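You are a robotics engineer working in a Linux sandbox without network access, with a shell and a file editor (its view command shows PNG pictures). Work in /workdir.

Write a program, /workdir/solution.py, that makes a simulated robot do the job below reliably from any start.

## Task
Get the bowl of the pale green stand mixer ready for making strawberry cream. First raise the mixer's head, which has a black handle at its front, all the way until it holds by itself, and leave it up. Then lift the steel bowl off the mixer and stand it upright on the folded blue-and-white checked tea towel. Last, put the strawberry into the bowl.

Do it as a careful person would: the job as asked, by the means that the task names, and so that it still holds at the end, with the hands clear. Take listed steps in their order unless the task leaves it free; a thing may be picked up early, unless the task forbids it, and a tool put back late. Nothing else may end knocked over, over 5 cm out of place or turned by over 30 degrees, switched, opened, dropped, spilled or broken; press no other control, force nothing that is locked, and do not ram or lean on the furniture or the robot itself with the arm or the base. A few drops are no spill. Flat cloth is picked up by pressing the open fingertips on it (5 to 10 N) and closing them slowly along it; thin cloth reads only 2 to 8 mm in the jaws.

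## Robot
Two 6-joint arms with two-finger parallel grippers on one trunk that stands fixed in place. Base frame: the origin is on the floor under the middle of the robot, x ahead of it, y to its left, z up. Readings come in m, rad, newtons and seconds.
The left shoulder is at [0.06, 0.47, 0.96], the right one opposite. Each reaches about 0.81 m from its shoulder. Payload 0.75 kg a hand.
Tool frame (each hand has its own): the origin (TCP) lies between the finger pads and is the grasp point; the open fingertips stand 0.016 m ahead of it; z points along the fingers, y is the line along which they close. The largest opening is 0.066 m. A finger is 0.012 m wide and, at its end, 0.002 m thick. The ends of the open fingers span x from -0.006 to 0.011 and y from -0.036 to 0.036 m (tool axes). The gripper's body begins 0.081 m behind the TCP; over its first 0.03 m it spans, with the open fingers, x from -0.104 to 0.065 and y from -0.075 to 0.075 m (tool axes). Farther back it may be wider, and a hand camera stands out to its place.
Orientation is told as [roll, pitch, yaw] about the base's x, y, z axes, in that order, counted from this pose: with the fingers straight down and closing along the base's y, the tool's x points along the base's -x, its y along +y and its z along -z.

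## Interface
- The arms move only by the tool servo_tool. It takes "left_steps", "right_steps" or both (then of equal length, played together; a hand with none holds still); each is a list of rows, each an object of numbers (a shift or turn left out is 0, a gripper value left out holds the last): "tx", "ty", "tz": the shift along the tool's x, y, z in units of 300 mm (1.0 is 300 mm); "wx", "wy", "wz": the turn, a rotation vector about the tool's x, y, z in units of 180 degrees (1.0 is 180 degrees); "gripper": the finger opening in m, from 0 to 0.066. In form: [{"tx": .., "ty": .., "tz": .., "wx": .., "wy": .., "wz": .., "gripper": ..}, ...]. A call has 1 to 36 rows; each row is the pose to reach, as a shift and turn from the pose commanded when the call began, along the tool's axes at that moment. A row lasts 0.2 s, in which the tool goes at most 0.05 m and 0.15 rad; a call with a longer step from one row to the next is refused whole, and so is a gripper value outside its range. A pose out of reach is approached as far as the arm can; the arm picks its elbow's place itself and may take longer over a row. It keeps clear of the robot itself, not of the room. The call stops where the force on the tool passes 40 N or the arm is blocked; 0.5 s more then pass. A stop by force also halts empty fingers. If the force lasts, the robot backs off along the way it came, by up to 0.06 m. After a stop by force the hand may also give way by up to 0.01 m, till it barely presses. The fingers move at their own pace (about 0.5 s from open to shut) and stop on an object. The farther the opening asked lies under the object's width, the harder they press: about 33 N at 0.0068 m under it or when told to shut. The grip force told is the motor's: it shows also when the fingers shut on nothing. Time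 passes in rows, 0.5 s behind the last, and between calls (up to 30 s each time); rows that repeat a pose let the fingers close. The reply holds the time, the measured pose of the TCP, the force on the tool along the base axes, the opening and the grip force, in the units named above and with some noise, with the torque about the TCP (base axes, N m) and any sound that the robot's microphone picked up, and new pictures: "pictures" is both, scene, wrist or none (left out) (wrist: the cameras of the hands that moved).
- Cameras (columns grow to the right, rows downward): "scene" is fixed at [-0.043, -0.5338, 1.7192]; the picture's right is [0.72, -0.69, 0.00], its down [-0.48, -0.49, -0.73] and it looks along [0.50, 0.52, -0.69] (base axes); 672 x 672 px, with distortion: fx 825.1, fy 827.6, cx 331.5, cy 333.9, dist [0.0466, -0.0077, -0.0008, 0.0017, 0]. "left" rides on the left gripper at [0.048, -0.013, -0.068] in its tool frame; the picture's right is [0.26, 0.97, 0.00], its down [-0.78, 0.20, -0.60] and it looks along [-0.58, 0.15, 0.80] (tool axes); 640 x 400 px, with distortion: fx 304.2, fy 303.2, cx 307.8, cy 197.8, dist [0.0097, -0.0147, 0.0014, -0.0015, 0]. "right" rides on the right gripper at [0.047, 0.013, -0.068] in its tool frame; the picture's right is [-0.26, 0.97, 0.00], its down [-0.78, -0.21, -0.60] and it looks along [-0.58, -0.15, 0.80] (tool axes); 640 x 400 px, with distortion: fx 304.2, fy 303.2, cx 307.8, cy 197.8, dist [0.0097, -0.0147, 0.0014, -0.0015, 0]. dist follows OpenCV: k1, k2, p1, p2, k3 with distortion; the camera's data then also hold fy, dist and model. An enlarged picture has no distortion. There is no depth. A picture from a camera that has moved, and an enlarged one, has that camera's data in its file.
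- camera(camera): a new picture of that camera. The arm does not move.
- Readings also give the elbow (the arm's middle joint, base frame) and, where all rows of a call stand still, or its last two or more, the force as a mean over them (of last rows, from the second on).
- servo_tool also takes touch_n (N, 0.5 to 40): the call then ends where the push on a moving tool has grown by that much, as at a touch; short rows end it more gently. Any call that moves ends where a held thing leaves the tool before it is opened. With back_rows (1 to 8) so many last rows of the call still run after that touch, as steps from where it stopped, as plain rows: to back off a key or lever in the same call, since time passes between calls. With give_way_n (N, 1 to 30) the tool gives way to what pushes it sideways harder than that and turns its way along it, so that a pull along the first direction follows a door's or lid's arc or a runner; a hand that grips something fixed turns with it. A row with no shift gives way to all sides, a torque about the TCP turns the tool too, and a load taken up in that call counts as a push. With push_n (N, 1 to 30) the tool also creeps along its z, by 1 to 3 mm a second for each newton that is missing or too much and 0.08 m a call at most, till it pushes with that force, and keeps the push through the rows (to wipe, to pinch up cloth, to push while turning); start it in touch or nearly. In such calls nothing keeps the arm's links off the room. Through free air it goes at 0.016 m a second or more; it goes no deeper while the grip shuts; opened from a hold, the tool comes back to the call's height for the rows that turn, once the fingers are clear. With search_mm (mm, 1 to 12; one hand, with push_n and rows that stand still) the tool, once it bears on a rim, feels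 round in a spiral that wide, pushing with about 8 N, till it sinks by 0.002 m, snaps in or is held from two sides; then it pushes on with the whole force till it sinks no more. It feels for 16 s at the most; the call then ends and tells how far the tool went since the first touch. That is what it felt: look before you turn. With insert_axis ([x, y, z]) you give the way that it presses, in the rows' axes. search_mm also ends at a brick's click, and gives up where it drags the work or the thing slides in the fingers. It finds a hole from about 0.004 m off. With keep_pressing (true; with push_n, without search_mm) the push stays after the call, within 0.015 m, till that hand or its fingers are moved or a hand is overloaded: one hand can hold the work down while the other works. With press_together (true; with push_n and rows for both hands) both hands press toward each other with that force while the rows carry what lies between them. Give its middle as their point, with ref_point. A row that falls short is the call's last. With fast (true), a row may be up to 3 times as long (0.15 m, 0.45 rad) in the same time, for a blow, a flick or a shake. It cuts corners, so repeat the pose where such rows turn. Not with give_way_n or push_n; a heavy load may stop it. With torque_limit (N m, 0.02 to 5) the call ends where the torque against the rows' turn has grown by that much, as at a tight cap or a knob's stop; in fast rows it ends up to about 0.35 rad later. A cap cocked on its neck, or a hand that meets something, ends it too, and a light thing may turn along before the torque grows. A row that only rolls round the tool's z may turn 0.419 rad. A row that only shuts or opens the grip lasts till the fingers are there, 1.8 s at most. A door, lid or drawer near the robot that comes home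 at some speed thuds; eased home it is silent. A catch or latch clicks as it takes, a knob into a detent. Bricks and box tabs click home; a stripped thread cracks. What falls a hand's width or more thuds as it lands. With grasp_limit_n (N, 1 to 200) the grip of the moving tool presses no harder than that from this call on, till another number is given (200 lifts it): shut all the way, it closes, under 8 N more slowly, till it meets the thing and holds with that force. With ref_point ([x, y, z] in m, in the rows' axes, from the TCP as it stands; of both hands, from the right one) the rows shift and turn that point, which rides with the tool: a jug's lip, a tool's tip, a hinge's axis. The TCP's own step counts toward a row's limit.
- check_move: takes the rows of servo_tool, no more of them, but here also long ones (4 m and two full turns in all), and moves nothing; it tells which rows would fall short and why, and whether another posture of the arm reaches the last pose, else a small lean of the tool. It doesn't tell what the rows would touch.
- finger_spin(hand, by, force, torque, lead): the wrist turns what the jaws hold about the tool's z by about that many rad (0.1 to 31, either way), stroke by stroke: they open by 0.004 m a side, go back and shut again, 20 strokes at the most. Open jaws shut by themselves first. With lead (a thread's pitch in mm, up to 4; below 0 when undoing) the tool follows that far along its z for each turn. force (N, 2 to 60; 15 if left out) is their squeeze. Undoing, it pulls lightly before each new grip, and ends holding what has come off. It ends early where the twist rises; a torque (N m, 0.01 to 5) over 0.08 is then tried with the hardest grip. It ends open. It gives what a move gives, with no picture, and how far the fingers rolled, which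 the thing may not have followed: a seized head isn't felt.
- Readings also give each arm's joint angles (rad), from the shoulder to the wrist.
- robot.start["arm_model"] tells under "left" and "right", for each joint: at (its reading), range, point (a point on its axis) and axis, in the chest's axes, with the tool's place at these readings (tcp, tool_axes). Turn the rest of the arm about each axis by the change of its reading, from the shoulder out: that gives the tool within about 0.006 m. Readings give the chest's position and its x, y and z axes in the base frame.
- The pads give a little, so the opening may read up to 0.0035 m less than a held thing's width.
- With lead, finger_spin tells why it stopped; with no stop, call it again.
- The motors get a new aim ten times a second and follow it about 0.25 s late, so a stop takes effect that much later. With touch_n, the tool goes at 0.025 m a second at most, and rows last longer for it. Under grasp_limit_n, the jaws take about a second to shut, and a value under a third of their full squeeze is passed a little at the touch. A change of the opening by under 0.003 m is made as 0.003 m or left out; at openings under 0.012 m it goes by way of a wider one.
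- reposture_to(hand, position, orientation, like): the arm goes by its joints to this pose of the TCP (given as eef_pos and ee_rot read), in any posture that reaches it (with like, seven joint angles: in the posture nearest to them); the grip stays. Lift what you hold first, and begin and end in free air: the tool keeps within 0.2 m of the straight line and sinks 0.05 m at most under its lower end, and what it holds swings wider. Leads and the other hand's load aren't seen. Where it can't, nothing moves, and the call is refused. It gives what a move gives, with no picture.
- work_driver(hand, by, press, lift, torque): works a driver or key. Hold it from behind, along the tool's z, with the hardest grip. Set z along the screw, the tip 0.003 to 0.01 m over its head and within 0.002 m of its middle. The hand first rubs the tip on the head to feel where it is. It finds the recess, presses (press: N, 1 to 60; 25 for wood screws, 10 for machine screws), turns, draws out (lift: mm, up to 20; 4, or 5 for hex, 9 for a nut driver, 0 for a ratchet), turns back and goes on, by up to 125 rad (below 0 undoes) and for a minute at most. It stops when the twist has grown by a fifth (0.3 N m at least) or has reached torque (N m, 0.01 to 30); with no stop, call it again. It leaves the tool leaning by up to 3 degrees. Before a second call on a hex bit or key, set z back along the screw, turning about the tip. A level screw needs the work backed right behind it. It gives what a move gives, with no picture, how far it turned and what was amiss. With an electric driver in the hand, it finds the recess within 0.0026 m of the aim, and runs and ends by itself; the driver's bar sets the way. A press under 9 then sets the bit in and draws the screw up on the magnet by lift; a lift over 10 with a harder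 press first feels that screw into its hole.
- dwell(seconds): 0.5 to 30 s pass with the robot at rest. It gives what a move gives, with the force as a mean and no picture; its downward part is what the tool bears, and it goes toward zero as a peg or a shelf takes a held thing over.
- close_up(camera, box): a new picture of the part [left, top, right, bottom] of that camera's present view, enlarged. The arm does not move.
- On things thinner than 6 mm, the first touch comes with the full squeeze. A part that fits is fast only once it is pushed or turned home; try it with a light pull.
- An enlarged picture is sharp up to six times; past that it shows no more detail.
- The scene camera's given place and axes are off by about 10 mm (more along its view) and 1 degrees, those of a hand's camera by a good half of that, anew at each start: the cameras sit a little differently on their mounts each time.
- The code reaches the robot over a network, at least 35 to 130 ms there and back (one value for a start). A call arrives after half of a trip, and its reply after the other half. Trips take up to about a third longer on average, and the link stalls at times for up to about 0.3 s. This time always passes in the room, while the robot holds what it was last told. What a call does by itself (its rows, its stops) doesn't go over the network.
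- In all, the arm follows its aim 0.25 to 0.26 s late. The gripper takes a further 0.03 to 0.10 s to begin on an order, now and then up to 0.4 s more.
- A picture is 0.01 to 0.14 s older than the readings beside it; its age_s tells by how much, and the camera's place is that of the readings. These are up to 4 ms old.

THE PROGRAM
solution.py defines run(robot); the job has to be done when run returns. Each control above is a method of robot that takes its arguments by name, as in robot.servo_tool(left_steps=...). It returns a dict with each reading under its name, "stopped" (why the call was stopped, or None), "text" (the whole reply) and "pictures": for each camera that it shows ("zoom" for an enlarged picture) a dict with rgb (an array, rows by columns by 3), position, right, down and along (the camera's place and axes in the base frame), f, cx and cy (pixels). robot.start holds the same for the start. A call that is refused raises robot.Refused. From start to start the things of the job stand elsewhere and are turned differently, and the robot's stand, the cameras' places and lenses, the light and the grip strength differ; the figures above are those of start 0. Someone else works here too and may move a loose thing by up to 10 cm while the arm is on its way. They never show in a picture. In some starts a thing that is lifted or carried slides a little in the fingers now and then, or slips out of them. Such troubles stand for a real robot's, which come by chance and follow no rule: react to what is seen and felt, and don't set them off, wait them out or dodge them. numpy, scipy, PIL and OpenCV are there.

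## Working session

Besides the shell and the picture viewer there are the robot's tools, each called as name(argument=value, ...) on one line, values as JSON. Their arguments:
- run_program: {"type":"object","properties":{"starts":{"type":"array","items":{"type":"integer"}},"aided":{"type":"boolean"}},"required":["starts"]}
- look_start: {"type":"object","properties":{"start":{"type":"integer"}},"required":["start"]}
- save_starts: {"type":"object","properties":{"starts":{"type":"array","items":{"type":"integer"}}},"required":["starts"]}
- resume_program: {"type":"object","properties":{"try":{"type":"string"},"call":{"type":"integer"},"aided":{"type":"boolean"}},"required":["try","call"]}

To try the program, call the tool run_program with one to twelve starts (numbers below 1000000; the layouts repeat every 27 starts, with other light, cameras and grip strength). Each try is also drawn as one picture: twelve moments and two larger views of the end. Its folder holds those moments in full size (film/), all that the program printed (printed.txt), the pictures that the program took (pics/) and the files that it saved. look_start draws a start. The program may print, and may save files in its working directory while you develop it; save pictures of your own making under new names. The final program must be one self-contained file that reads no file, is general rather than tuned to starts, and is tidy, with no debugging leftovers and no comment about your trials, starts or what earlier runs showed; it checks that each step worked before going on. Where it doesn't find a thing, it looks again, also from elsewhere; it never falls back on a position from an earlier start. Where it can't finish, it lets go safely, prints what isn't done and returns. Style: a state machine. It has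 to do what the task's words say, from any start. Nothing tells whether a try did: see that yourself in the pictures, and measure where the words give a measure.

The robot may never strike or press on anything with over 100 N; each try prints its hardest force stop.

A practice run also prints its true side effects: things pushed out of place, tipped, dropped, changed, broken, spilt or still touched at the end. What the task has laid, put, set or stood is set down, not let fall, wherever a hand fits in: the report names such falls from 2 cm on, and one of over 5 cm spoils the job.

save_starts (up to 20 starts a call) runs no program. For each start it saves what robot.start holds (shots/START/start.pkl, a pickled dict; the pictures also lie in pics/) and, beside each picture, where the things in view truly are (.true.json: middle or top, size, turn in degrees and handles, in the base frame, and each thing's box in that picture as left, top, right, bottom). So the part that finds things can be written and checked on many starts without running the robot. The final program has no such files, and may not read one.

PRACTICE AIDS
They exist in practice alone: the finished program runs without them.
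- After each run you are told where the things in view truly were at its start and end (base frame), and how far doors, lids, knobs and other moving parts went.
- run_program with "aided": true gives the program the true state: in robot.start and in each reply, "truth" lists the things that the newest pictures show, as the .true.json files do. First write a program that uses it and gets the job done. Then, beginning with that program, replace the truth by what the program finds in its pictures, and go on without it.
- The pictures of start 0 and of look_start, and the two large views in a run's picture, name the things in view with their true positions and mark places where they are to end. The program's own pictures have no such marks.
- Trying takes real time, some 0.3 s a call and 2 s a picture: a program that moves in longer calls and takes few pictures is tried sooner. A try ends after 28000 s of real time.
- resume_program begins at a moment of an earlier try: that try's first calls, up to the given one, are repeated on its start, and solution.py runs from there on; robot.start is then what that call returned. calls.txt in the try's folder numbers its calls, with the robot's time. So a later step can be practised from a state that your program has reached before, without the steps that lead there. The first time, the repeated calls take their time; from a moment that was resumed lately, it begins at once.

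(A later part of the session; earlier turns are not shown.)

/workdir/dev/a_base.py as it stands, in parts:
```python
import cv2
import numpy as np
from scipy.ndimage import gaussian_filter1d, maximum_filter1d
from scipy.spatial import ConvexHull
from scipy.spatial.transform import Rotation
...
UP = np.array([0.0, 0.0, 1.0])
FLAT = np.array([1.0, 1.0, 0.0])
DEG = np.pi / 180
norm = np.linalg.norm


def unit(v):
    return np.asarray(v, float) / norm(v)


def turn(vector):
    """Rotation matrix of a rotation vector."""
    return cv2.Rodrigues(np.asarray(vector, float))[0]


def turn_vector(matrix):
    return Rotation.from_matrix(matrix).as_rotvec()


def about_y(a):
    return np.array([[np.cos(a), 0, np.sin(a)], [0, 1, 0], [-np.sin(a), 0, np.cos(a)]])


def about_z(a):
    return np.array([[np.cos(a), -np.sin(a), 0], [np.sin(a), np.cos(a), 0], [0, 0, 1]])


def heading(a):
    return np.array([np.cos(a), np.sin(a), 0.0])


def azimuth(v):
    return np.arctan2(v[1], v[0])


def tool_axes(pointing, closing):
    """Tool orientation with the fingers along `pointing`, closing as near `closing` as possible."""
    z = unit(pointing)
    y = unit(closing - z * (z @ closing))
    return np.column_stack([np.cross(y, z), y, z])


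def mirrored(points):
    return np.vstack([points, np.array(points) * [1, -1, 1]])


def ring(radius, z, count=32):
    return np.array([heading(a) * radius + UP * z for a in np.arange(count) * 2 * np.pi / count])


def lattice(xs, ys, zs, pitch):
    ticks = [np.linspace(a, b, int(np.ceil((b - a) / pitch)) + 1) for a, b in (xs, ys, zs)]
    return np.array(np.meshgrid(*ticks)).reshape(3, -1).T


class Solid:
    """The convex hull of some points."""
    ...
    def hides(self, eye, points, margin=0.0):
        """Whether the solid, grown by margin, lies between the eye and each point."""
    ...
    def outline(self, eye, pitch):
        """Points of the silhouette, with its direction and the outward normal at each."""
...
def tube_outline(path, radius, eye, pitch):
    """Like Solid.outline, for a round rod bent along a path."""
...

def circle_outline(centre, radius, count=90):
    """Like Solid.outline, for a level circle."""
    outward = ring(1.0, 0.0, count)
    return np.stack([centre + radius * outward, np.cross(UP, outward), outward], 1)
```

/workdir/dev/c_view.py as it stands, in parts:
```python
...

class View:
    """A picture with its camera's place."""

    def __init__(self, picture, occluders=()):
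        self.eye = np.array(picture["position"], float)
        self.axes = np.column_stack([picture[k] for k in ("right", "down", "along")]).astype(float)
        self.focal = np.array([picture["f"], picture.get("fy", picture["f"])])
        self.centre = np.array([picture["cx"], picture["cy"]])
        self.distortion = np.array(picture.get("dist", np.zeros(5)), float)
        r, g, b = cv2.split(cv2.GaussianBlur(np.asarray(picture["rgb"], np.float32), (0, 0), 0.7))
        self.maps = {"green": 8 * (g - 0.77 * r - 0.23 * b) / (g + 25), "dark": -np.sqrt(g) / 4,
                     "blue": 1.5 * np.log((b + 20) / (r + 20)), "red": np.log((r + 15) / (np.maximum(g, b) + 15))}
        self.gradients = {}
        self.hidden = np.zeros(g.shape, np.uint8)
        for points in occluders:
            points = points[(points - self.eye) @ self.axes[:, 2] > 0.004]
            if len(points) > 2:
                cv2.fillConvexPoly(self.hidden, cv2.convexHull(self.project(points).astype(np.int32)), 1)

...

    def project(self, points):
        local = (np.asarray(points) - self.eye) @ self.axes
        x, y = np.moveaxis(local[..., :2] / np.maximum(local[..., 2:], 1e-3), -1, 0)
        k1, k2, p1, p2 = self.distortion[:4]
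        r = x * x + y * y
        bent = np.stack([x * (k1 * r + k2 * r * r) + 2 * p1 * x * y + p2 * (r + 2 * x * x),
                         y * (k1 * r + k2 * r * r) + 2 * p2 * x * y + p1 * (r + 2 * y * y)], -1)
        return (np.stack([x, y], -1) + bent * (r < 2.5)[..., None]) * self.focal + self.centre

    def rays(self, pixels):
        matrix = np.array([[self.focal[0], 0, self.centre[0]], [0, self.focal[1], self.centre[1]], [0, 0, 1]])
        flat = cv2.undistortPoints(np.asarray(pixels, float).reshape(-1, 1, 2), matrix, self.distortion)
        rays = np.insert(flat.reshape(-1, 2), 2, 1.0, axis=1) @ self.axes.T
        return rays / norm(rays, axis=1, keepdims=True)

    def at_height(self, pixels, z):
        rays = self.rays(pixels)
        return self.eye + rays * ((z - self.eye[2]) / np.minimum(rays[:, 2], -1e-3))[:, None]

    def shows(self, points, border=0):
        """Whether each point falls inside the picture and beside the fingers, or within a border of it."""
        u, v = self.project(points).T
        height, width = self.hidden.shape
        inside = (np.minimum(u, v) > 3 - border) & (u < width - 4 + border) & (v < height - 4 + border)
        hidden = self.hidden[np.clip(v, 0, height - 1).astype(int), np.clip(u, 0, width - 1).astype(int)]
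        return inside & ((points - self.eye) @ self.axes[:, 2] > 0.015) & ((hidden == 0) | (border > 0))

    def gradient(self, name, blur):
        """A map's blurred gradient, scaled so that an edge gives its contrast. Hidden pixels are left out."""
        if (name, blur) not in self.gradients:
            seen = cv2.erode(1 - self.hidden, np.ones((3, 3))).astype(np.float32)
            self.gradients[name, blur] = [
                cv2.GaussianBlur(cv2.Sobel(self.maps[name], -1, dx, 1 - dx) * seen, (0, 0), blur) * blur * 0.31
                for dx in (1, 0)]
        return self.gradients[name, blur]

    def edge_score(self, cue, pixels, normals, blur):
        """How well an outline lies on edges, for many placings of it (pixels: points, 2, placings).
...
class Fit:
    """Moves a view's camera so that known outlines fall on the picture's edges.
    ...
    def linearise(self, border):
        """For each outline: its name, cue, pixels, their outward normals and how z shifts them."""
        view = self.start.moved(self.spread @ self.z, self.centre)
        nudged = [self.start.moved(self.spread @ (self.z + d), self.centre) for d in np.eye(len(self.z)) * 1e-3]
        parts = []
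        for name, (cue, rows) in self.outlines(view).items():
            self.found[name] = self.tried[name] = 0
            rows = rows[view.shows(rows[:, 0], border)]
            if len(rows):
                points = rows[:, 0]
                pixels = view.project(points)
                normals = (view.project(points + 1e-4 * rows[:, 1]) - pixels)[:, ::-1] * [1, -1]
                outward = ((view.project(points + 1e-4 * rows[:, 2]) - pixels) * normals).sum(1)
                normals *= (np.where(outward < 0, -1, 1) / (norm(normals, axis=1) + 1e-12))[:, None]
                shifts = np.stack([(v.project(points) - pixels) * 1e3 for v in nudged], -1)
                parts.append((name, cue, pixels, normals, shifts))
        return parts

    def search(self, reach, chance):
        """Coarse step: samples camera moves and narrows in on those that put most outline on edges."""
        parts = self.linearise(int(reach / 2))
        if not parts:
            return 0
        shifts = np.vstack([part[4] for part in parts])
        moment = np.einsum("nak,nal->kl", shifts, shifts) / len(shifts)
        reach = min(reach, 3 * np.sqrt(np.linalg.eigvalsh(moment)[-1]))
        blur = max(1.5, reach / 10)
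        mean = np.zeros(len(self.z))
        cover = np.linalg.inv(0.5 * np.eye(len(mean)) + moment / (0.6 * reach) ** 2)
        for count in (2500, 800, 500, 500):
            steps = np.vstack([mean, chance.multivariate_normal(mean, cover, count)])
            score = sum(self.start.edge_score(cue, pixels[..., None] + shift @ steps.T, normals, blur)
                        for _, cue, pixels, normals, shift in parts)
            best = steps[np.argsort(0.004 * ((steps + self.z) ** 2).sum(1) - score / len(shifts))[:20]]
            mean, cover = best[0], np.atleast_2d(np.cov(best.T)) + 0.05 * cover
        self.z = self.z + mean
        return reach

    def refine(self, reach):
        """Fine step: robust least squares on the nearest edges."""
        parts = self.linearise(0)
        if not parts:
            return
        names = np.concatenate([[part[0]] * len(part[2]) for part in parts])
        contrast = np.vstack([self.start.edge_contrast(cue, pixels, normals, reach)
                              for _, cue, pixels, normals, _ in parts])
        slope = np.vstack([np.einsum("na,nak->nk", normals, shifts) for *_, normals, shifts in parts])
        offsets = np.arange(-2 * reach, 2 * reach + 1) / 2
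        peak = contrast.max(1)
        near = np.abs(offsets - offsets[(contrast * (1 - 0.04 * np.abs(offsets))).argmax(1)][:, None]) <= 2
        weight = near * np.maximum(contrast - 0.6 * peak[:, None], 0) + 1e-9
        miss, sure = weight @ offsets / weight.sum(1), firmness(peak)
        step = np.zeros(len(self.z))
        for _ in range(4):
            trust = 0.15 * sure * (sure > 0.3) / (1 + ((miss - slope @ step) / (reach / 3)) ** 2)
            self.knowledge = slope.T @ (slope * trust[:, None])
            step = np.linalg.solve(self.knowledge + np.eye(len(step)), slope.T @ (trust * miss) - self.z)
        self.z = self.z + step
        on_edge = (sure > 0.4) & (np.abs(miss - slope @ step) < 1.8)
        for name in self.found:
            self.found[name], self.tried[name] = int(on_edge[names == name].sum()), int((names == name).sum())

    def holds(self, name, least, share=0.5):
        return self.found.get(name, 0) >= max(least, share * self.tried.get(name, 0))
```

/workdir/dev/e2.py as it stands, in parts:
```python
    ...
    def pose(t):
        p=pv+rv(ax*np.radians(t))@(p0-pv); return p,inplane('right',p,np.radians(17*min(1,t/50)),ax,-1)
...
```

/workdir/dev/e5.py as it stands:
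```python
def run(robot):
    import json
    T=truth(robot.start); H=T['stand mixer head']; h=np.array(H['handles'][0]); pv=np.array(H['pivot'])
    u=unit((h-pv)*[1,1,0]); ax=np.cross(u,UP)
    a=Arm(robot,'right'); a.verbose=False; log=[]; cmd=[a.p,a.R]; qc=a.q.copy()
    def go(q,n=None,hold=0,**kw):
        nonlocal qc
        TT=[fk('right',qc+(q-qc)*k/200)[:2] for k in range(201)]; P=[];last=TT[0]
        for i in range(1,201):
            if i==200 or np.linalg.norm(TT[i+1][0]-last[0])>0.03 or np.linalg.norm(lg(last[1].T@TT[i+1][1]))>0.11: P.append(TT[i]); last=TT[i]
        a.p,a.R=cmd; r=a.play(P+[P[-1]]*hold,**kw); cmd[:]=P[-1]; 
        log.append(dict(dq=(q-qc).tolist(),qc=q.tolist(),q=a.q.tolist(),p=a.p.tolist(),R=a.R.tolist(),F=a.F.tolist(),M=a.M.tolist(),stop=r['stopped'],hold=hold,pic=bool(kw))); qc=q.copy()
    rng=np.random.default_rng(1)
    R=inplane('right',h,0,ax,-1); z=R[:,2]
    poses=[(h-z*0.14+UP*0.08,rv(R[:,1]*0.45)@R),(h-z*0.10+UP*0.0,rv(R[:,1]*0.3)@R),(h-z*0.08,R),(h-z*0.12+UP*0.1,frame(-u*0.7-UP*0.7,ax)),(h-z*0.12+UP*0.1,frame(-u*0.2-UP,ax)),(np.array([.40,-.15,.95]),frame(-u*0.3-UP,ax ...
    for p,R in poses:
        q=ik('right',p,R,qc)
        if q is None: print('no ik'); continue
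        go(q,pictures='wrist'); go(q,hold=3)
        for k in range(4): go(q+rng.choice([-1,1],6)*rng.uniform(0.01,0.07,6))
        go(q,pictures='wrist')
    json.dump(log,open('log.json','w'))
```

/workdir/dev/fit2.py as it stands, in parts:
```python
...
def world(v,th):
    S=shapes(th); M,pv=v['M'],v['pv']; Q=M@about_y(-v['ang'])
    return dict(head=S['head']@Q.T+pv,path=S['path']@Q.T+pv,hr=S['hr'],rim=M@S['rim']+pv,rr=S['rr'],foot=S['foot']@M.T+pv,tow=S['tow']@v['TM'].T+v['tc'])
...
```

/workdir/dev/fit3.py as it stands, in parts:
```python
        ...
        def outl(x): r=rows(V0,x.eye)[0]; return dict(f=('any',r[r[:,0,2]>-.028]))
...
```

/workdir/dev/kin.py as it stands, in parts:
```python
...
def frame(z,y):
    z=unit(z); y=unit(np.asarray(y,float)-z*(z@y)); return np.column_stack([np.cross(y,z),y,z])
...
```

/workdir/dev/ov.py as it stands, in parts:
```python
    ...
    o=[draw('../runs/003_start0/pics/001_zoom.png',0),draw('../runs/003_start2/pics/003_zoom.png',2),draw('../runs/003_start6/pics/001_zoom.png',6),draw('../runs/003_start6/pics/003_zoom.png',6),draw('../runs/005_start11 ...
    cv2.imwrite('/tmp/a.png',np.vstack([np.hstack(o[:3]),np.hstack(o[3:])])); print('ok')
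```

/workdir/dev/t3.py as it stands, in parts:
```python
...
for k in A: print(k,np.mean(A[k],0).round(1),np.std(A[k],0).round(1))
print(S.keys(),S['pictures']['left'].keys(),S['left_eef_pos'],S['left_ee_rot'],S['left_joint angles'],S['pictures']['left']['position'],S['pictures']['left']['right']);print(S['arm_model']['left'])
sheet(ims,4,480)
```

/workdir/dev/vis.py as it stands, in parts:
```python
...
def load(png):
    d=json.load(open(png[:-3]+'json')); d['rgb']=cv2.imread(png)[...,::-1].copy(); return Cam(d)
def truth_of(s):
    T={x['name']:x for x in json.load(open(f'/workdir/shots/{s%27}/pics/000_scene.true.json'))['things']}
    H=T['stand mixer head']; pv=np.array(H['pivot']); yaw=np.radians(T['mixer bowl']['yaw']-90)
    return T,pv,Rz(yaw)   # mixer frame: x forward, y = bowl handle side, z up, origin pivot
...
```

```bash
cd /workdir/dev; python - <<'E'
s=open('a_base.py').read()
s=s.replace("from scipy.ndimage import gaussian_filter1d, maximum_filter1d\n","")
s=s.replace('''def mirrored(points):''','''def pose(position=(0, 0, 0), axes=np.eye(3)):
    matrix = np.eye(4)
    matrix[:3, :3], matrix[:3, 3] = axes, position
    return matrix


def placed(matrix, points):
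    return np.asarray(points) @ matrix[:3, :3].T + matrix[:3, 3]


def shifted(matrix, shift):
    return pose(matrix[:3, 3] + shift, matrix[:3, :3])


def nudged(matrix, x):
    """A pose shifted by x[:3] and turned by x[3:] about its own origin."""
    return pose(matrix[:3, 3] + x[:3], turn(x[3:]) @ matrix[:3, :3])


def gap(a, b):
    """The nudge that takes pose a to pose b."""
    return np.r_[b[:3, 3] - a[:3, 3], turn_vector(b[:3, :3] @ a[:3, :3].T)]


def mirrored(points):''')
s=s.replace("norm = np.linalg.norm\n","norm, inv = np.linalg.norm, np.linalg.inv\n")
s=s.replace("    return Rotation.from_matrix(matrix).as_rotvec()","    return cv2.Rodrigues(np.ascontiguousarray(matrix))[0].ravel()")
open('a_base.py','w').write(s)
E
cat > b_shapes.py <<'E'
# ---------------------------------------------------------------- shapes (m)
# All work is laid out in the mixer's frame: origin on the head's hinge, x toward the handle, z up.

HEAD = mirrored([
    (-0.0307, 0.046, 0.028), (-0.026, 0.0523, 0.029), (-0.0334, 0.0584, 0.1), (-0.0335, 0.042, 0.114),
    (0.001, 0.0544, -0.003), (0.005, 0.0622, 0.0006), (-0.005, 0.0625, 0.109), (-0.021, 0.0565, 0.1156),
    (0.225, 0.0543, 0.116), (0.219, 0.062, 0.111), (0.25, 0.0555, -0.0037), (0.251, 0.0639, 0.002),
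    (0.2665, 0.059, 0.075), (0.269, 0.04, -0.0032), (0.2703, 0.0562, 0.0033), (0.2744, 0.0488, 0.0768)])
HANDLE = np.array([(x, y, 0.056) for x, y in (
    (0.277, -0.034), (0.293, -0.034), (0.299, -0.0315), (0.3015, -0.0255),
    (0.3015, 0.0255), (0.299, 0.0315), (0.293, 0.034), (0.277, 0.034))])
HANDLE_RADIUS = 0.005
HEAD_TRAVEL = 50 * DEG
BEATER = mirrored([(x, y, z) for x in (0.2, 0.21)
                   for y, z in ((0.026, -0.17), (0.055, -0.125), (0.06, -0.065), (0.01, -0.04))])
HUB = np.vstack([ring(0.048, z, 12) for z in (0, -0.024)]) + [0.205, 0, 0]
COLUMN = mirrored([(x, 0.055, z) for x in (-0.035, 0.08) for z in (-0.2, 0)])
FOOT = mirrored([(x, y - inset, z) for z, inset in ((-0.233, 0.006), (-0.215, 0), (-0.197, 0.011))
                 for x, y in ((-0.038 + inset, 0.095), (-0.008, 0.124), (0.282, 0.124), (0.312 - inset, 0.095))])
TABLE = -0.233
USUAL_TABLE_HEIGHT = 0.75

# The bowl is placed by the middle of its rim; its wall is given as (radius, height).
SEAT = np.array([0.205, 0.0, -0.042])
BOWL_WALL = np.array([(0.1, 0), (0.0985, -0.045), (0.09, -0.085), (0.072, -0.117), (0.047, -0.14), (0, -0.14)])
BOWL = np.vstack([ring(r, z, 20) for r, z in BOWL_WALL[:-1]] + [ring(0.055, -0.15, 12)])
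BOWL_RADIUS, BOWL_HEIGHT, BOWL_DEPTH = 0.0985, 0.15, 0.14
TOWEL_SIDE, TOWEL_HEIGHT = 0.158, 0.017
TOWEL = lattice((-TOWEL_SIDE / 2, TOWEL_SIDE / 2), (-TOWEL_SIDE / 2, TOWEL_SIDE / 2), (0.005, 0.01), 1)
BERRY_RADIUS, BERRY_HEIGHT = 0.017, 0.036

# The hand in its tool frame: rail, both cameras and the wrist motor; then one shut finger, and its outline.
HAND_BODY = np.vstack([lattice((-0.019, 0.019), (-0.075, 0.075), (-0.095, -0.07), 0.02),
                       lattice((0.041, 0.064), (-0.024, 0.024), (-0.09, -0.068), 0.025),
                       lattice((-0.112, -0.036), (-0.021, 0.021), (-0.133, -0.095), 0.026),
                       lattice((-0.036, 0.02), (-0.025, 0.025), (-0.22, -0.095), 0.032)])
FINGER = np.array([(x, y, z) for z, xs, ys in (
    (0.016, (-0.003, 0.009), (0, 0.002)), (0, (-0.009, 0.013), (0.0015, 0.009)),
    (-0.015, (-0.015, 0.016), (0.003, 0.016)), (-0.03, (-0.022, 0.02), (0.0045, 0.023)),
    (-0.045, (-0.027, 0.028), (0.006, 0.026)), (-0.06, (-0.02, 0.02), (0.007, 0.026))) for x in xs for y in ys])
FINGER_WEDGE = np.array([
    (-0.0013, 0, 0.016), (0.0084, 0, 0.016), (-0.003, 0.002, 0.016), (0.0084, 0.0016, 0.016),
    (-0.0279, 0.0069, -0.06), (0.025, 0.0302, -0.06), (-0.0142, 0.0369, -0.06), (0.0234, 0.0346, -0.06)])
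OPEN = 0.066


def fingers(opening, shape=FINGER):
    """The two fingers' points, one row of them for each finger."""
    return mirrored(shape + [0, opening / 2, 0]).reshape(2, -1, 3)


E
python - <<'E'
s=open('/workdir/dev/c_view.py').read()
a=s.index('class View:'); b=s.index('    def project(')
s=s[:a]+'''def camera_pose(picture):
    return pose(picture["position"], np.column_stack([picture[k] for k in ("right", "down", "along")]))


class View:
    """A picture seen from a camera pose, with the pixels marked that the robot's own parts hide."""

    def __init__(self, picture, camera, occluders=()):
        self.camera, self.eye = camera, camera[:3, 3]
        self.focal = np.array([picture["f"], picture.get("fy", picture["f"])])
        self.centre = np.array([picture["cx"], picture["cy"]])
        self.distortion = np.array(picture.get("dist", np.zeros(5)), float)
        r, g, b = cv2.split(cv2.GaussianBlur(np.asarray(picture["rgb"], np.float32), (0, 0), 0.7))
        self.maps = {"green": 8 * (g - 0.77 * r - 0.23 * b) / (g + 25), "dark": -np.sqrt(g) / 4,
                     "blue": 1.5 * np.log((b + 20) / (r + 20)), "red": np.log((r + 15) / (np.maximum(g, b) + 15))}
        self.gradients = {}
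        self.hidden = np.zeros(g.shape, np.uint8)
        for points in occluders:
            points = points[(points - self.eye) @ camera[:3, 2] > 0.004]
            if len(points) > 2:
                cv2.fillConvexPoly(self.hidden, cv2.convexHull(self.project(points).astype(np.int32)), 1)
        self.hidden = cv2.dilate(self.hidden, np.ones((9, 9)))

    def seen_from(self, camera):
        other = copy.copy(self)
        other.camera, other.eye = camera, camera[:3, 3]
        return other

    def moved(self, x, centre):
        """The same picture, its camera shifted by x[:3] and turned by x[3:] about a centre."""
        return self.seen_from(nudged(pose(centre), x) @ shifted(self.camera, -centre))

'''+s[b:]
s=s.replace("(np.asarray(points) - self.eye) @ self.axes","(np.asarray(points) - self.eye) @ self.camera[:3, :3]").replace("@ self.axes.T","@ self.camera[:3, :3].T").replace("@ self.axes[:, 2]","@ self.camera[:3, 2]")
s=s.replace("        nudged = [self.start","        others = [self.start").replace("for v in nudged]","for v in others]")
s=s.replace("trust = 0.15 * sure","trust = 0.06 * sure").replace("np.linalg.inv(","inv(")
open('/workdir/dev/c_view.py','w').write(s)
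s=open('/workdir/dev/a_base.py').read()
s=s.replace("import cv2\n","import copy\nimport itertools\n\nimport cv2\n",1)
open('/workdir/dev/a_base.py','w').write(s)
E
cat > d_arm.py <<'E'
# ---------------------------------------------------------------- the arms

UPPER_ARM, FOREARM, HAND_LENGTH, ELBOW_OFFSET = 0.3059, 0.3, 0.2, 0.196
JOINT_LOW = np.array([-2.93, -1.7, 0.4, -2.93, -1.72, -2.93])
JOINT_HIGH = np.array([2.93, 1.12, 2.98, 2.93, 2.08, 2.93])
DEAD_BAND = np.array([0.003, 0.014, 0.007, 0.003, 0.005, 0.003])
LINK_RADIUS = 0.035


class Trouble(Exception):
    """A step did not work out."""


def linkage(q):
    """Elbow, wrist and tool pose for six joint angles, counted from the shoulder."""
    swivel = about_z(q[0])
    forearm = swivel @ about_y(q[1] + q[2])
    elbow = swivel @ about_y(q[1] + ELBOW_OFFSET)[:, 2] * UPPER_ARM
    wrist = elbow + forearm[:, 2] * FOREARM
    axes = forearm @ about_z(q[3]) @ about_y(q[4]) @ about_z(q[5])
    return elbow, wrist, pose(wrist + axes[:, 2] * HAND_LENGTH, axes)


def postures(tool):
    """The joint angles that put the tool at a pose counted from the shoulder."""
    wrist = tool[:3, 3] - tool[:3, 2] * HAND_LENGTH
    cosine = (wrist @ wrist - UPPER_ARM ** 2 - FOREARM ** 2) / (2 * UPPER_ARM * FOREARM)
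    if abs(cosine) > 1:
        return []
    bend = np.arccos(cosine)
    lean = np.arctan2(norm(wrist[:2]), wrist[2]) - np.arctan2(FOREARM * np.sin(bend), UPPER_ARM + FOREARM * cosine)
    m = (about_z(azimuth(wrist)) @ about_y(lean + bend)).T @ tool[:3, :3]
    options = [np.array([azimuth(wrist), lean - ELBOW_OFFSET, bend + ELBOW_OFFSET, azimuth(s * m[:, 2]),
                         s * np.arccos(np.clip(m[2, 2], -1, 1)), np.arctan2(s * m[2, 1], -s * m[2, 0])])
               for s in (1, -1)]
    return [q for q in options if (q > JOINT_LOW).all() and (q < JOINT_HIGH).all()]


class Arm:
    """One arm. Joint angles are the true ones and poses lie in the mixer's frame, as far as both are known."""

    def __init__(self, robot, side, estimate):
        self.robot, self.side, self.estimate = robot, side, estimate
        self.shoulder = np.add(robot.start["chest position"], robot.start["arm_model"][side]["point"][1])
        self.read(robot.start)
        self.rest = self.reading.copy()
        self.aim = self.reading.copy()
        self.sag = np.zeros(6)
        self.load = np.zeros(6)

    def read(self, reply):
        self.reading = np.delete(reply[self.side + "_joint angles"], 2)
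        if self.side == "left":
            self.reading *= [-1, 1, 1, -1, 1, -1]
        self.opening = reply[self.side + "_width"]

    @property
    def joints(self):
        return self.reading + self.estimate[self.side]

    @property
    def root(self):
        return self.estimate.base @ pose(self.shoulder)

    @property
    def tool(self):
        return self.tool_at(self.joints)

    def tool_at(self, q):
        return self.root @ linkage(q)[2]

    def parts(self, q):
        """The tool pose and the centre line of the links."""
        elbow, wrist, tool = linkage(q)
        line = np.vstack([np.linspace(0.5 * elbow, elbow, 4), np.linspace(elbow, wrist, 8)[1:]])
        return self.root @ tool, placed(self.root, line)

    def silhouettes(self):
        """Point sets whose hulls cover the arm."""
        tool, line = self.parts(self.joints)
        box = lattice(*[(-LINK_RADIUS, LINK_RADIUS)] * 3, 1)
        return [np.vstack([line[a] + box, line[b] + box]) for a, b in ((0, 3), (3, -1))] + [
            placed(tool, HAND_BODY), placed(tool, fingers(self.opening).reshape(-1, 3))]

    def postures(self, tool):
        return postures(inv(self.root) @ tool)

    def trace(self, tools, q):
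        """Joint angles for a run of nearby poses, going on from q; None if the arm cannot follow them."""
        path = []
        for tool in tools:
            nearest = min(self.postures(tool), key=lambda option: np.abs(option - q).sum(), default=None)
            if nearest is None or np.abs(nearest - q).max() > 0.9:
                return None
            path.append(nearest)
            q = nearest
        return path

    def command(self, rows, **options):
        try:
            reply = self.robot.servo_tool(**{self.side + "_steps": rows}, **options)
        except self.robot.Refused as refusal:
            raise Trouble(f"the {self.side} arm refused a move: {refusal}")
        self.read(reply)
        return reply

    def aims_for(self, path):
        """Motor aims for a path, each joint led through its friction's dead band, and each joint's last way."""
        offset = self.estimate[self.side]
        last, turning_point = self.reading, self.reading.copy()
        lead, way, aims = self.aim - self.reading, np.zeros(6), [self.aim]
        for goal in np.asarray(path) - offset:
            for q in np.linspace(last, goal, int(np.abs(goal - last).max() / 0.02) + 2)[1:]:
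                moving = (np.abs(q - turning_point) > 0.0025) | ((q - turning_point) * way > 0)
                way = np.where(moving, np.sign(q - turning_point), way)
                turning_point = np.where(moving, q, turning_point)
                aim = q + np.where(way == 0, lead, self.sag + self.load + DEAD_BAND * way)
                aims += list(np.linspace(aims[-1], aim, 5)[1:])
            last = goal
        return aims, way

    def play(self, path, pace=1.0, loaded=False, opening=None):
        """Moves through a list of joint angles; False if the move was stopped."""
        aims, way = self.aims_for(path)
        tools = [linkage(aim)[2] for aim in aims]
        steps = [max(norm(gap(a, b)[:3]) / 0.036, norm(gap(a, b)[3:]) / 0.11, np.abs(q - p).max() / 0.14)
                 for a, b, p, q in zip(tools, tools[1:], aims, aims[1:])]
        length = np.cumsum([0] + steps) / pace
        marks = [np.searchsorted(length, x) for x in np.linspace(0, length[-1], int(length[-1]) + 2)[1:]]
        origin = tools[0]
        for first in range(0, len(marks), 36):
            part = marks[first:first + 36]
            rows = []
            for mark in part:
                step = gap(pose(), inv(origin) @ tools[mark]) / np.repeat([0.3, np.pi], 3)
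                rows.append(dict(zip(("tx", "ty", "tz", "wx", "wy", "wz"), step.tolist())))
            if opening is not None:
                rows[0]["gripper"] = opening
            reply = self.command(rows)
            self.aim, origin = aims[part[-1]], tools[part[-1]]
            if reply["stopped"]:
                self.aim = self.reading.copy()
                return False
        if np.abs(self.aim - self.reading).max() > 0.15:
            self.aim = min(postures(origin), key=lambda q: np.abs(q - self.reading).sum(), default=self.aim)
            return True
        band = DEAD_BAND * np.where(way == 0, np.clip((self.aim - self.reading - self.sag - self.load) / DEAD_BAND, -1, 1), way)
        if loaded:
            self.load = self.aim - self.reading - band - self.sag
        else:
            self.sag = self.aim - self.reading - band - self.load
        return True

    def grip(self, opening, **options):
        self.command([{"gripper": opening}] * 3, **options)


E
cat > e_world.py <<'E'
# ---------------------------------------------------------------- what is known


class Estimate:
    """A Kalman filter for the mixer's place and for how far the joint readings and the cameras are off."""

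    JOINTS = [0.025] * 3 + [0.045] * 3
    HAND_CAMERA = [0.0055] * 3 + [0.007] * 3
    SPREADS = {"left": JOINTS, "right": JOINTS, "left camera": HAND_CAMERA, "right camera": HAND_CAMERA,
               "scene camera": [0.009, 0.009, 0.012] + [0.012] * 3, "mixer": [0.02] * 3 + [0, 0, 0.07]}

    def __init__(self):
        self.slices = {name: slice(6 * k, 6 * k + 6) for k, name in enumerate(self.SPREADS)}
        self.x = np.zeros(6 * len(self.slices))
        self.cover = np.diag(np.ravel(list(self.SPREADS.values())) ** 2)
        self.guess_mixer(pose())

    def __getitem__(self, name):
        return self.x[self.slices[name]]

    def guess_mixer(self, mixer):
        self.mixer, self.base = mixer, inv(mixer)

    def loosen(self, name, share):
        part = self.slices[name]
        self.cover[part, part] += np.diag(np.multiply(self.SPREADS[name], share) ** 2)

    def with_error(self, name, camera):
        return camera @ nudged(pose(), self[name + " camera"])

    def varied(self, change):
        other = copy.copy(self)
        other.x = self.x + change
        other.base = inv(nudged(self.mixer, other["mixer"]))
        return other

    def fit(self, view, camera, outlines, noise):
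        """Fits outlines to a view whose pose is camera(estimate); gives the fit and the estimate after it."""
        start = camera(self)
        slope = np.column_stack([gap(start, camera(self.varied(d))) for d in np.eye(len(self.x)) * 1e-4]) * 1e4
        before = slope @ self.cover @ slope.T + np.diag(np.repeat(noise, 3) ** 2)
        spread = np.linalg.cholesky(before)
        fit = Fit(view.seen_from(start), outlines, spread, start[:3, 3])
        after = spread @ inv(fit.knowledge + np.eye(6)) @ spread.T
        gain = self.cover @ slope.T @ inv(before)
        result = self.varied(gain @ fit.x)
        result.cover = self.cover - gain @ (before - after) @ gain.T
        return fit, result

    def adopt(self, other):
        self.__dict__.update(other.__dict__)


class World:
    """Where the things are, in the mixer's frame."""

    def __init__(self):
        self.column, self.foot = Solid(COLUMN), Solid(FOOT)
        self.set_head(0.0)
        self.set_bowl(pose(SEAT))
        self.towel = self.berry = None

    def set_head(self, angle):
        self.angle, self.head_pose = angle, pose(axes=about_y(-angle))
        rod = np.vstack([HANDLE + d * HANDLE_RADIUS for d in np.vstack([np.eye(3), -np.eye(3)])])
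        self.head, self.hub, self.beater, self.handle = (
            Solid(placed(self.head_pose, points)) for points in (HEAD, HUB, BEATER, rod))

    def set_bowl(self, rim):
        self.bowl, self.bowl_hull = rim, Solid(placed(rim, BOWL))

    def in_sight(self, eye, points, but=None):
        solids = [s for s in (self.head, self.hub, self.column, self.foot, self.bowl_hull) if s is not but]
        return ~np.any([solid.hides(eye, points, -0.003) for solid in solids], 0)

    def outlines(self, *names):
        """A function that gives the named things' visible outlines for a view."""
        def for_view(view):
            eye, result = view.eye, {}
            for name in names:
                if name == "head":
                    cue, rows = "green", self.head.outline(eye, 0.006)
                elif name == "handle":
                    cue, rows = "dark", tube_outline(placed(self.head_pose, HANDLE), HANDLE_RADIUS, eye, 0.005)
                elif name == "foot":
                    cue, rows = "blue", self.foot.outline(eye, 0.025)
                elif name == "towel":
                    cue, rows = "blue", Solid(placed(self.towel, TOWEL)).outline(eye, 0.008)
                else:
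                    cue, rows = "any", circle_outline(self.bowl, BOWL_RADIUS)
                result[name] = cue, rows[self.in_sight(eye, rows[:, 0])]
            return result
        return for_view

    def clearance(self, points, bowl=True, handle=True):
        """How far each point is from the nearest thing."""
        solids = [self.head, self.hub, self.beater, self.column, self.foot] + [self.handle] * handle
        distances = [solid.distance(points) for solid in solids] + [points[:, 2] - TABLE]
        if bowl:
            local = placed(inv(self.bowl), points)
            section = np.column_stack([norm(local[:, :2], axis=1), local[:, 2]])[:, None] - BOWL_WALL[:-1]
            pieces = np.diff(BOWL_WALL, axis=0)
            along = np.clip((section * pieces).sum(2) / (pieces * pieces).sum(1), 0, 1)
            distances.append(norm(section - along[..., None] * pieces, axis=2).min(1))
        return np.min(distances, 0)


# ---------------------------------------------------------------- finding things


def blobs(mask, least):
    """The pixels of each patch of a mask that has at least that many, the largest first."""
    count, labels, stats, _ = cv2.connectedComponentsWithStats(mask.astype(np.uint8))
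    order = [k for k in 1 + np.argsort(-stats[1:, 4]) if stats[k, 4] >= least]
    return [np.argwhere(labels == k)[:, ::-1] for k in order[:8]]


def mixer_guesses(view, world):
    """Likely poses of the shut mixer, in the frame of the view's camera."""
    green = cv2.GaussianBlur(view.maps["green"], (0, 0), 2)
    level = (np.median(green) + 2 * np.percentile(green, 98.5)) / 3
    hinge_height = USUAL_TABLE_HEIGHT - TABLE
    outlines = world.outlines("head", "handle", "rim", "foot")
    shifts = lattice((-0.09, 0.09), (-0.06, 0.06), (0, 0), 0.01)
    guesses = []
    for pixels in blobs(green > level, 1200)[:2]:
        middle = view.at_height([pixels.mean(0)], hinge_height + 0.07)[0] * FLAT + UP * hinge_height
        blur = round(0.006 * view.focal[0] / norm(middle - view.eye)) + 1
        for yaw in np.arange(0, 360, 10) * DEG:
            mixer = pose(middle - 0.12 * heading(yaw), about_z(yaw))
            local = view.seen_from(inv(mixer) @ view.camera)
            score = np.zeros(len(shifts))
            for cue, rows in outlines(local).values():
                if len(rows):
                    spots = local.project(rows[:, :1] + shifts).swapaxes(1, 2)
                    score += local.edge_score(cue, spots, local.normals(rows), blur) - 0.3 * len(rows)
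            guesses.append((score.max(), mixer @ pose(shifts[score.argmax()])))
    return [mixer for _, mixer in sorted(guesses, key=lambda guess: -guess[0])[:5]]


def find_towel(view, world):
    """The towel's pose, or None. A square is matched to the checks in a plan view of the table."""
    cell, span = 0.004, 0.8
    grid = lattice((-span, span), (-span, span), (TABLE + 0.012, TABLE + 0.012), cell + 1e-9)
    side = round(np.sqrt(len(grid)))
    u, v = view.project(grid).astype(np.float32).T.reshape(2, side, side)
    blue, dark = (cv2.remap(view.maps[name], u, v, cv2.INTER_LINEAR) for name in ("blue", "dark"))
    seen = view.shows(grid)
    seen[seen] = world.in_sight(view.eye, grid[seen])
    seen = seen.reshape(side, side)
    texture = cv2.blur(np.abs(blue - cv2.blur(blue, (7, 7))), (5, 5))
    checks = seen & (cv2.dilate(blue * seen, np.ones((5, 5))) > 0.25) & (texture > 0.1) & (cv2.blur(dark, (5, 5)) < -1.9)
    votes = np.where(checks, 1, -1.0 * seen).astype(np.float32)
    best = (0.25 * (TOWEL_SIDE / cell) ** 2, None)
    offsets = lattice((-0.12, 0.12), (-0.12, 0.12), (0, 0), cell + 1e-9)
    for yaw in np.arange(0, 90, 7.5) * DEG:
        square = np.abs(offsets @ about_z(yaw)).max(1) < TOWEL_SIDE / 2
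        score = cv2.filter2D(votes, -1, square.reshape(round(np.sqrt(len(square))), -1).astype(np.float32))
        if score.max() > best[0]:
            best = (score.max(), pose(grid[score.argmax()] * FLAT + UP * TABLE, about_z(yaw)))
    if best[1] is None:
        return None
    trial = copy.copy(world)
    trial.towel = best[1]
    spread = np.diag([0.008, 0.008, 0, 0, 0, 0.08])[:, [0, 1, 5]]
    fit = Fit(view, trial.outlines("towel"), spread, trial.towel[:3, 3])
    return fit.carry(trial.towel) if fit.holds("towel", 20, 0.4) else None


def berry_sightings(view):
    """For each round red patch: the ray to its middle and its distance, were it the strawberry."""
    red = view.maps["red"] * (view.hidden == 0)
    sightings = []
    for pixels in blobs(red > 0.75, 30):
        rays = view.rays(cv2.convexHull(pixels.astype(np.int32))[:, 0])
        ray = unit(rays.mean(0))
        across = tool_axes(ray, view.camera[:3, 0])
        flat = (rays @ across)[:, :2].astype(np.float32) * 1000
        (x, y), radius = cv2.minEnclosingCircle(flat)
        area = cv2.contourArea(flat)
        if area > 1.3 * radius ** 2:
            sightings.append((unit(across @ [x, y, 1000]), 1000 * BERRY_RADIUS / np.sqrt(area / np.pi)))
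    return sightings


def find_berry(view, world, floor=TABLE):
    """The middle of the strawberry, lying on a level at that height, or None."""
    for ray, distance in berry_sightings(view):
        length = (floor + 0.45 * BERRY_HEIGHT - view.eye[2]) / min(ray[2], -1e-3)
        if 0.75 < distance / length < 1.4:
            return view.eye + length * ray
    return None


E
python - <<'E'
s=open('/workdir/dev/a_base.py').read()
a=s.index('def circle_outline')
s=s[:a]+'''def circle_outline(middle, radius):
    """Like Solid.outline, for a circle round the z axis of a pose."""
    outward = ring(1.0, 0.0, 90) @ middle[:3, :3].T
    return np.stack([middle[:3, 3] + radius * outward, np.cross(middle[:3, 2], outward), outward], 1)


'''
open('/workdir/dev/a_base.py','w').write(s)
s=open('/workdir/dev/c_view.py').read()
a=s.index("                normals = (view.project(points + 1e-4 * rows[:, 1])"); b=s.index("                shifts = np.stack([(v.project")
s=s[:a]+s[b:]
s=s.replace("parts.append((name, cue, pixels, normals, shifts))","parts.append((name, cue, pixels, view.normals(rows), shifts))")
s=s.replace("    def gradient(self, name, blur):",'''    def normals(self, rows):
        """An outline's outward normals in the picture."""
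        pixels = self.project(rows[:, 0])
        along, outward = (self.project(rows[:, 0] + 1e-4 * rows[:, k]) - pixels for k in (1, 2))
        normals = along[:, ::-1] * [1, -1]
        return normals * (np.where((outward * normals).sum(1) < 0, -1, 1) / (norm(normals, axis=1) + 1e-12))[:, None]

    def gradient(self, name, blur):''')
s=s.replace("    def holds(self",'''    def carry(self, thing):
        """Where a thing is if it has moved, and not the camera."""
        return self.start.camera @ inv(self.view.camera) @ thing

    def holds(self''')
open('/workdir/dev/c_view.py','w').write(s)
E
cat > util.py <<'E'
import json,pickle,glob,sys,time
for f in ('a_base.py','b_shapes.py','c_view.py','d_arm.py','e_world.py'): exec(compile(open('/workdir/dev/'+f).read(),f,'exec'))
np.set_printoptions(suppress=True,linewidth=200)
def pic(png):
    d=json.load(open(png[:-3]+'json')); d['rgb']=cv2.imread(png)[...,::-1].copy(); return d
def truth_of(s):
    T={x['name']:x for x in json.load(open(f'/workdir/shots/{s if s<40 else s%27}/pics/000_scene.true.json'))['things']}
    return T,pose(T['stand mixer head']['pivot'],about_z(np.radians(T['mixer bowl']['yaw']-90)))
def overlay(d,view,outl,extra=None):
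    im=(255*(d['rgb'][...,::-1]/255.)**.75).astype(np.uint8).copy()
    im[view.hidden>0]=im[view.hidden>0]*0.7+[60,0,0]
    for name,(cue,rows) in outl.items():
        if len(rows):
            for p in view.project(rows[view.shows(rows[:,0]),0]): cv2.circle(im,tuple((p*8).astype(int)),9,{'green':(0,0,255),'dark':(0,255,255),'any':(0,255,0),'blue':(255,0,255),'red':(255,255,0)}[cue],-1,cv2.LINE_AA,3)
    if extra: cv2.putText(im,extra,(4,16),0,0.5,(0,255,255))
    return im
def sheet(ims,cols,w,out='/tmp/a.png'):
    ims=[cv2.resize(i,(w,int(i.shape[0]*w/i.shape[1])),interpolation=cv2.INTER_AREA) for i in ims]; h=max(i.shape[0] for i in ims)
    M=np.zeros((h*((len(ims)+cols-1)//cols),w*cols,3),np.uint8)
    for k,i in enumerate(ims): M[h*(k//cols):h*(k//cols)+i.shape[0],w*(k%cols):w*(k%cols+1)]=i
    cv2.imwrite(out,M)
class Fake:
    class Refused(Exception): pass
    def __init__(s,n): s.start=pickle.load(open(f'/workdir/shots/{n}/start.pkl','rb'))
E
cat > t4.py <<'E'
from util import *
ims=[]
for s in range(40):
    t=time.time(); rob=Fake(s); T,M=truth_of(s); est=Estimate(); W=World(); arms={k:Arm(rob,k,est) for k in('left','right')}; d=rob.start['pictures']['scene']
    view=View(d,camera_pose(d),arms['left'].silhouettes()+arms['right'].silhouettes()); res=[]
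    for g in mixer_guesses(view,W):
        e=copy.copy(est); e.guess_mixer(g); fit,e2=e.fit(view,lambda x:x.base@x.with_error('scene',camera_pose(d)),W.outlines('head','handle','rim','foot'),(.001,.001))
        res.append((sum(fit.found.values()),fit,e2,abs(gap(inv(e2.base),M)[5])))
    n,fit,e2,_=max(res,key=lambda r:r[0]); err=gap(M,inv(e2.base)); wrong=max([r[0] for r in res if r[3]>.3],default=0)
    tw=find_towel(fit.view,W); b=find_berry(fit.view,W)
    print(s,(err[:3]*1e3).round(),np.degrees(err[5]).round(1),' '.join(f'{k}:{fit.found[k]}/{fit.tried[k]}' for k in fit.found),'wrong',wrong,'towel',None if tw is None else ((tw[:3,3]-placed(inv(M),T['folded tea towel']['centre']))[:2]*1e3).round(),'berry',None if b is None else ((b-placed(inv(M),T['hulled strawberry']['centre']))[:2]*1e3).round(),round(time.time()-t,1),flush=True)
    if tw is None or b is None or norm(err[:3])>.04:
        W.towel=tw; ims.append(overlay(d,fit.view,W.outlines('head','handle','rim','foot',*['towel']*(tw is not None))(fit.view),str(s)))
if ims: sheet(ims[:12],4,480)
E
rm -f /tmp/a.png; python t4.py
```

```text
0 [-3. 11. -0.] 1.4 head:151/174 handle:36/40 rim:59/66 foot:24/35 wrong 118 towel [2. 2.] berry [5. 1.] 1.9
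1 [-8. -8. -1.] 0.4 head:138/166 handle:34/40 rim:60/64 foot:19/35 wrong 127 towel [0. 1.] berry [3. 0.] 1.6
2 [ 5. -7. -3.] 0.6 head:162/165 handle:37/39 rim:41/44 foot:23/31 wrong 128 towel [-0. -1.] berry [ 0. -3.] 1.6
3 [-31.  10. -11.] 1.4 head:160/174 handle:36/40 rim:41/44 foot:16/18 wrong 176 towel [2. 1.] berry None 1.6
4 [ -3.  15. -10.] 0.9 head:163/169 handle:31/40 rim:63/67 foot:16/23 wrong 176 towel [ 2. -0.] berry [ 5. -1.] 1.8
5 [-0. 12. -6.] 1.0 head:165/166 handle:38/40 rim:44/46 foot:19/25 wrong 115 towel [-3. -1.] berry [-1. -5.] 1.7
6 [-4. 43.  4.] 1.9 head:156/169 handle:8/15 rim:41/41 foot:26/33 wrong 136 towel [-6.  2.] berry [-4. -2.] 1.6
7 [ 27. -13.   4.] -1.4 head:151/166 handle:36/40 rim:62/65 foot:22/36 wrong 137 towel [3. 1.] berry [5. 1.] 1.7
8 [ 6. 10.  5.] 0.9 head:159/169 handle:31/40 rim:65/66 foot:20/24 wrong 122 towel [2. 0.] berry [5. 0.] 1.6
9 [-14.  -4.   3.] -0.4 head:144/152 handle:18/30 rim:37/39 foot:28/31 wrong 120 towel [-2. -1.] berry [-1. -2.] 1.4
10 [ -6. -17.  -1.] -0.7 head:123/130 handle:6/16 rim:40/41 foot:23/27 wrong 96 towel [-2.  1.] berry [-1.  2.] 1.3
11 [ 13. -11.  -3.] -0.2 head:163/166 handle:35/40 rim:45/46 foot:18/25 wrong 115 towel [-4.  1.] berry [-4. -2.] 1.5
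12 [ -6. -21.  -2.] -0.1 head:161/167 handle:29/33 rim:37/39 foot:27/31 wrong 129 towel [-2.  1.] berry [-1. -1.] 1.2
13 [  3.  21. -11.] 1.3 head:164/166 handle:38/40 rim:44/46 foot:24/26 wrong 116 towel [-2. -0.] berry [-1. -4.] 1.3
14 [-6.  4. -1.] -0.4 head:143/153 handle:16/32 rim:37/39 foot:27/31 wrong 119 towel [-3. -0.] berry [-3. -2.] 1.3
15 [ -6.  16. -17.] 0.8 head:166/174 handle:36/40 rim:61/67 foot:28/32 wrong 178 towel [2. 1.] berry [4. 1.] 1.4
16 [13. -7. 11.] 0.3 head:116/127 handle:3/13 rim:42/42 foot:10/27 wrong 70 towel [-6.  1.] berry [-7. -1.] 1.3
17 [-12.  12.  -4.] 1.3 head:148/174 handle:36/40 rim:61/65 foot:24/36 wrong 112 towel [-2.  1.] berry None 1.5
18 [-25.  11.  -5.] 1.7 head:149/166 handle:39/40 rim:61/64 foot:24/33 wrong 129 towel [4. 1.] berry [ 5. -0.] 1.6
19 [-8. -3.  5.] 0.3 head:163/174 handle:39/40 rim:58/66 foot:27/34 wrong 151 towel [-1.  0.] berry [3. 1.] 1.5
20 [ 3. -4.  0.] 0.1 head:158/171 handle:37/40 rim:57/64 foot:20/35 wrong 132 towel [-2. -1.] berry None 1.5
21 [-15. -12.   5.] 0.7 head:160/160 handle:34/40 rim:35/37 foot:14/19 wrong 121 towel [ 2. -1.] berry [ 3. -1.] 1.6
22 [ 13. -29.  16.] -1.7 head:170/174 handle:39/40 rim:61/68 foot:25/31 wrong 183 towel [-3. -1.] berry [3. 1.] 1.6
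23 [-4. -2. -7.] 0.6 head:161/163 handle:37/40 rim:65/68 foot:25/28 wrong 161 towel [2. 0.] berry [4. 0.] 1.6
24 [-16.   6.  -5.] 1.0 head:165/166 handle:38/40 rim:62/68 foot:31/33 wrong 176 towel [1. 1.] berry [ 5. -1.] 1.7
25 [-189. -162.    5.] -178.4 head:99/167 handle:0/0 rim:10/32 foot:27/34 wrong 136 towel [100. 438.] berry [-604.  423.] 1.4
26 [10. -9. -8.] -0.6 head:157/163 handle:39/40 rim:65/68 foot:22/24 wrong 162 towel [2. 1.] berry None 1.5
27 [5. 3. 3.] -0.6 head:157/166 handle:40/40 rim:61/64 foot:30/35 wrong 132 towel [-1.  1.] berry [2. 0.] 1.5
28 [-13. -20. -11.] 0.7 head:148/153 handle:29/40 rim:68/69 foot:28/38 wrong 168 towel [3. 3.] berry [ 5. -1.] 1.5
29 [-12.  -1.  -4.] -0.6 head:166/169 handle:36/39 rim:44/47 foot:16/24 wrong 135 towel None berry [ 3. -2.] 1.1
30 [-7.  6.  8.] -0.1 head:159/163 handle:35/39 rim:39/42 foot:22/30 wrong 130 towel [-1. -2.] berry [ 1. -4.] 1.4
31 [ 4. -7. -3.] -0.0 head:159/167 handle:31/34 rim:38/39 foot:26/32 wrong 98 towel [-3.  1.] berry [-3. -1.] 1.4
32 [15.  5.  9.] -0.1 head:157/166 handle:37/40 rim:60/64 foot:25/35 wrong 127 towel [-0.  1.] berry [1. 2.] 1.6
33 [-10.   7.   3.] 0.8 head:155/166 handle:39/40 rim:61/65 foot:24/32 wrong 130 towel [1. 2.] berry [3. 1.] 1.7
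34 [-14.  -0.  -1.] 0.8 head:148/166 handle:28/40 rim:63/64 foot:20/33 wrong 125 towel [-5.  5.] berry [-1. -2.] 1.8
35 [  4. -12.   9.] 1.9 head:124/131 handle:3/14 rim:39/40 foot:21/27 wrong 101 towel [-5.  0.] berry [ 1. -2.] 1.4
36 [-5.  3. 11.] -0.7 head:131/139 handle:0/13 rim:41/41 foot:27/30 wrong 100 towel [-1. -1.] berry [0. 0.] 1.4
37 [16. -5. -1.] -1.1 head:154/166 handle:36/40 rim:61/63 foot:29/35 wrong 115 towel [-1. -1.] berry [ 4. -0.] 2.0
38 [ -1. -11.   1.] -0.4 head:156/166 handle:40/40 rim:58/63 foot:27/35 wrong 136 towel [-0.  0.] berry [3. 1.] 1.6
39 [-21.  11.   7.] 0.4 head:157/167 handle:19/31 rim:40/41 foot:28/32 wrong 135 towel [-3.  0.] berry None 1.5
```

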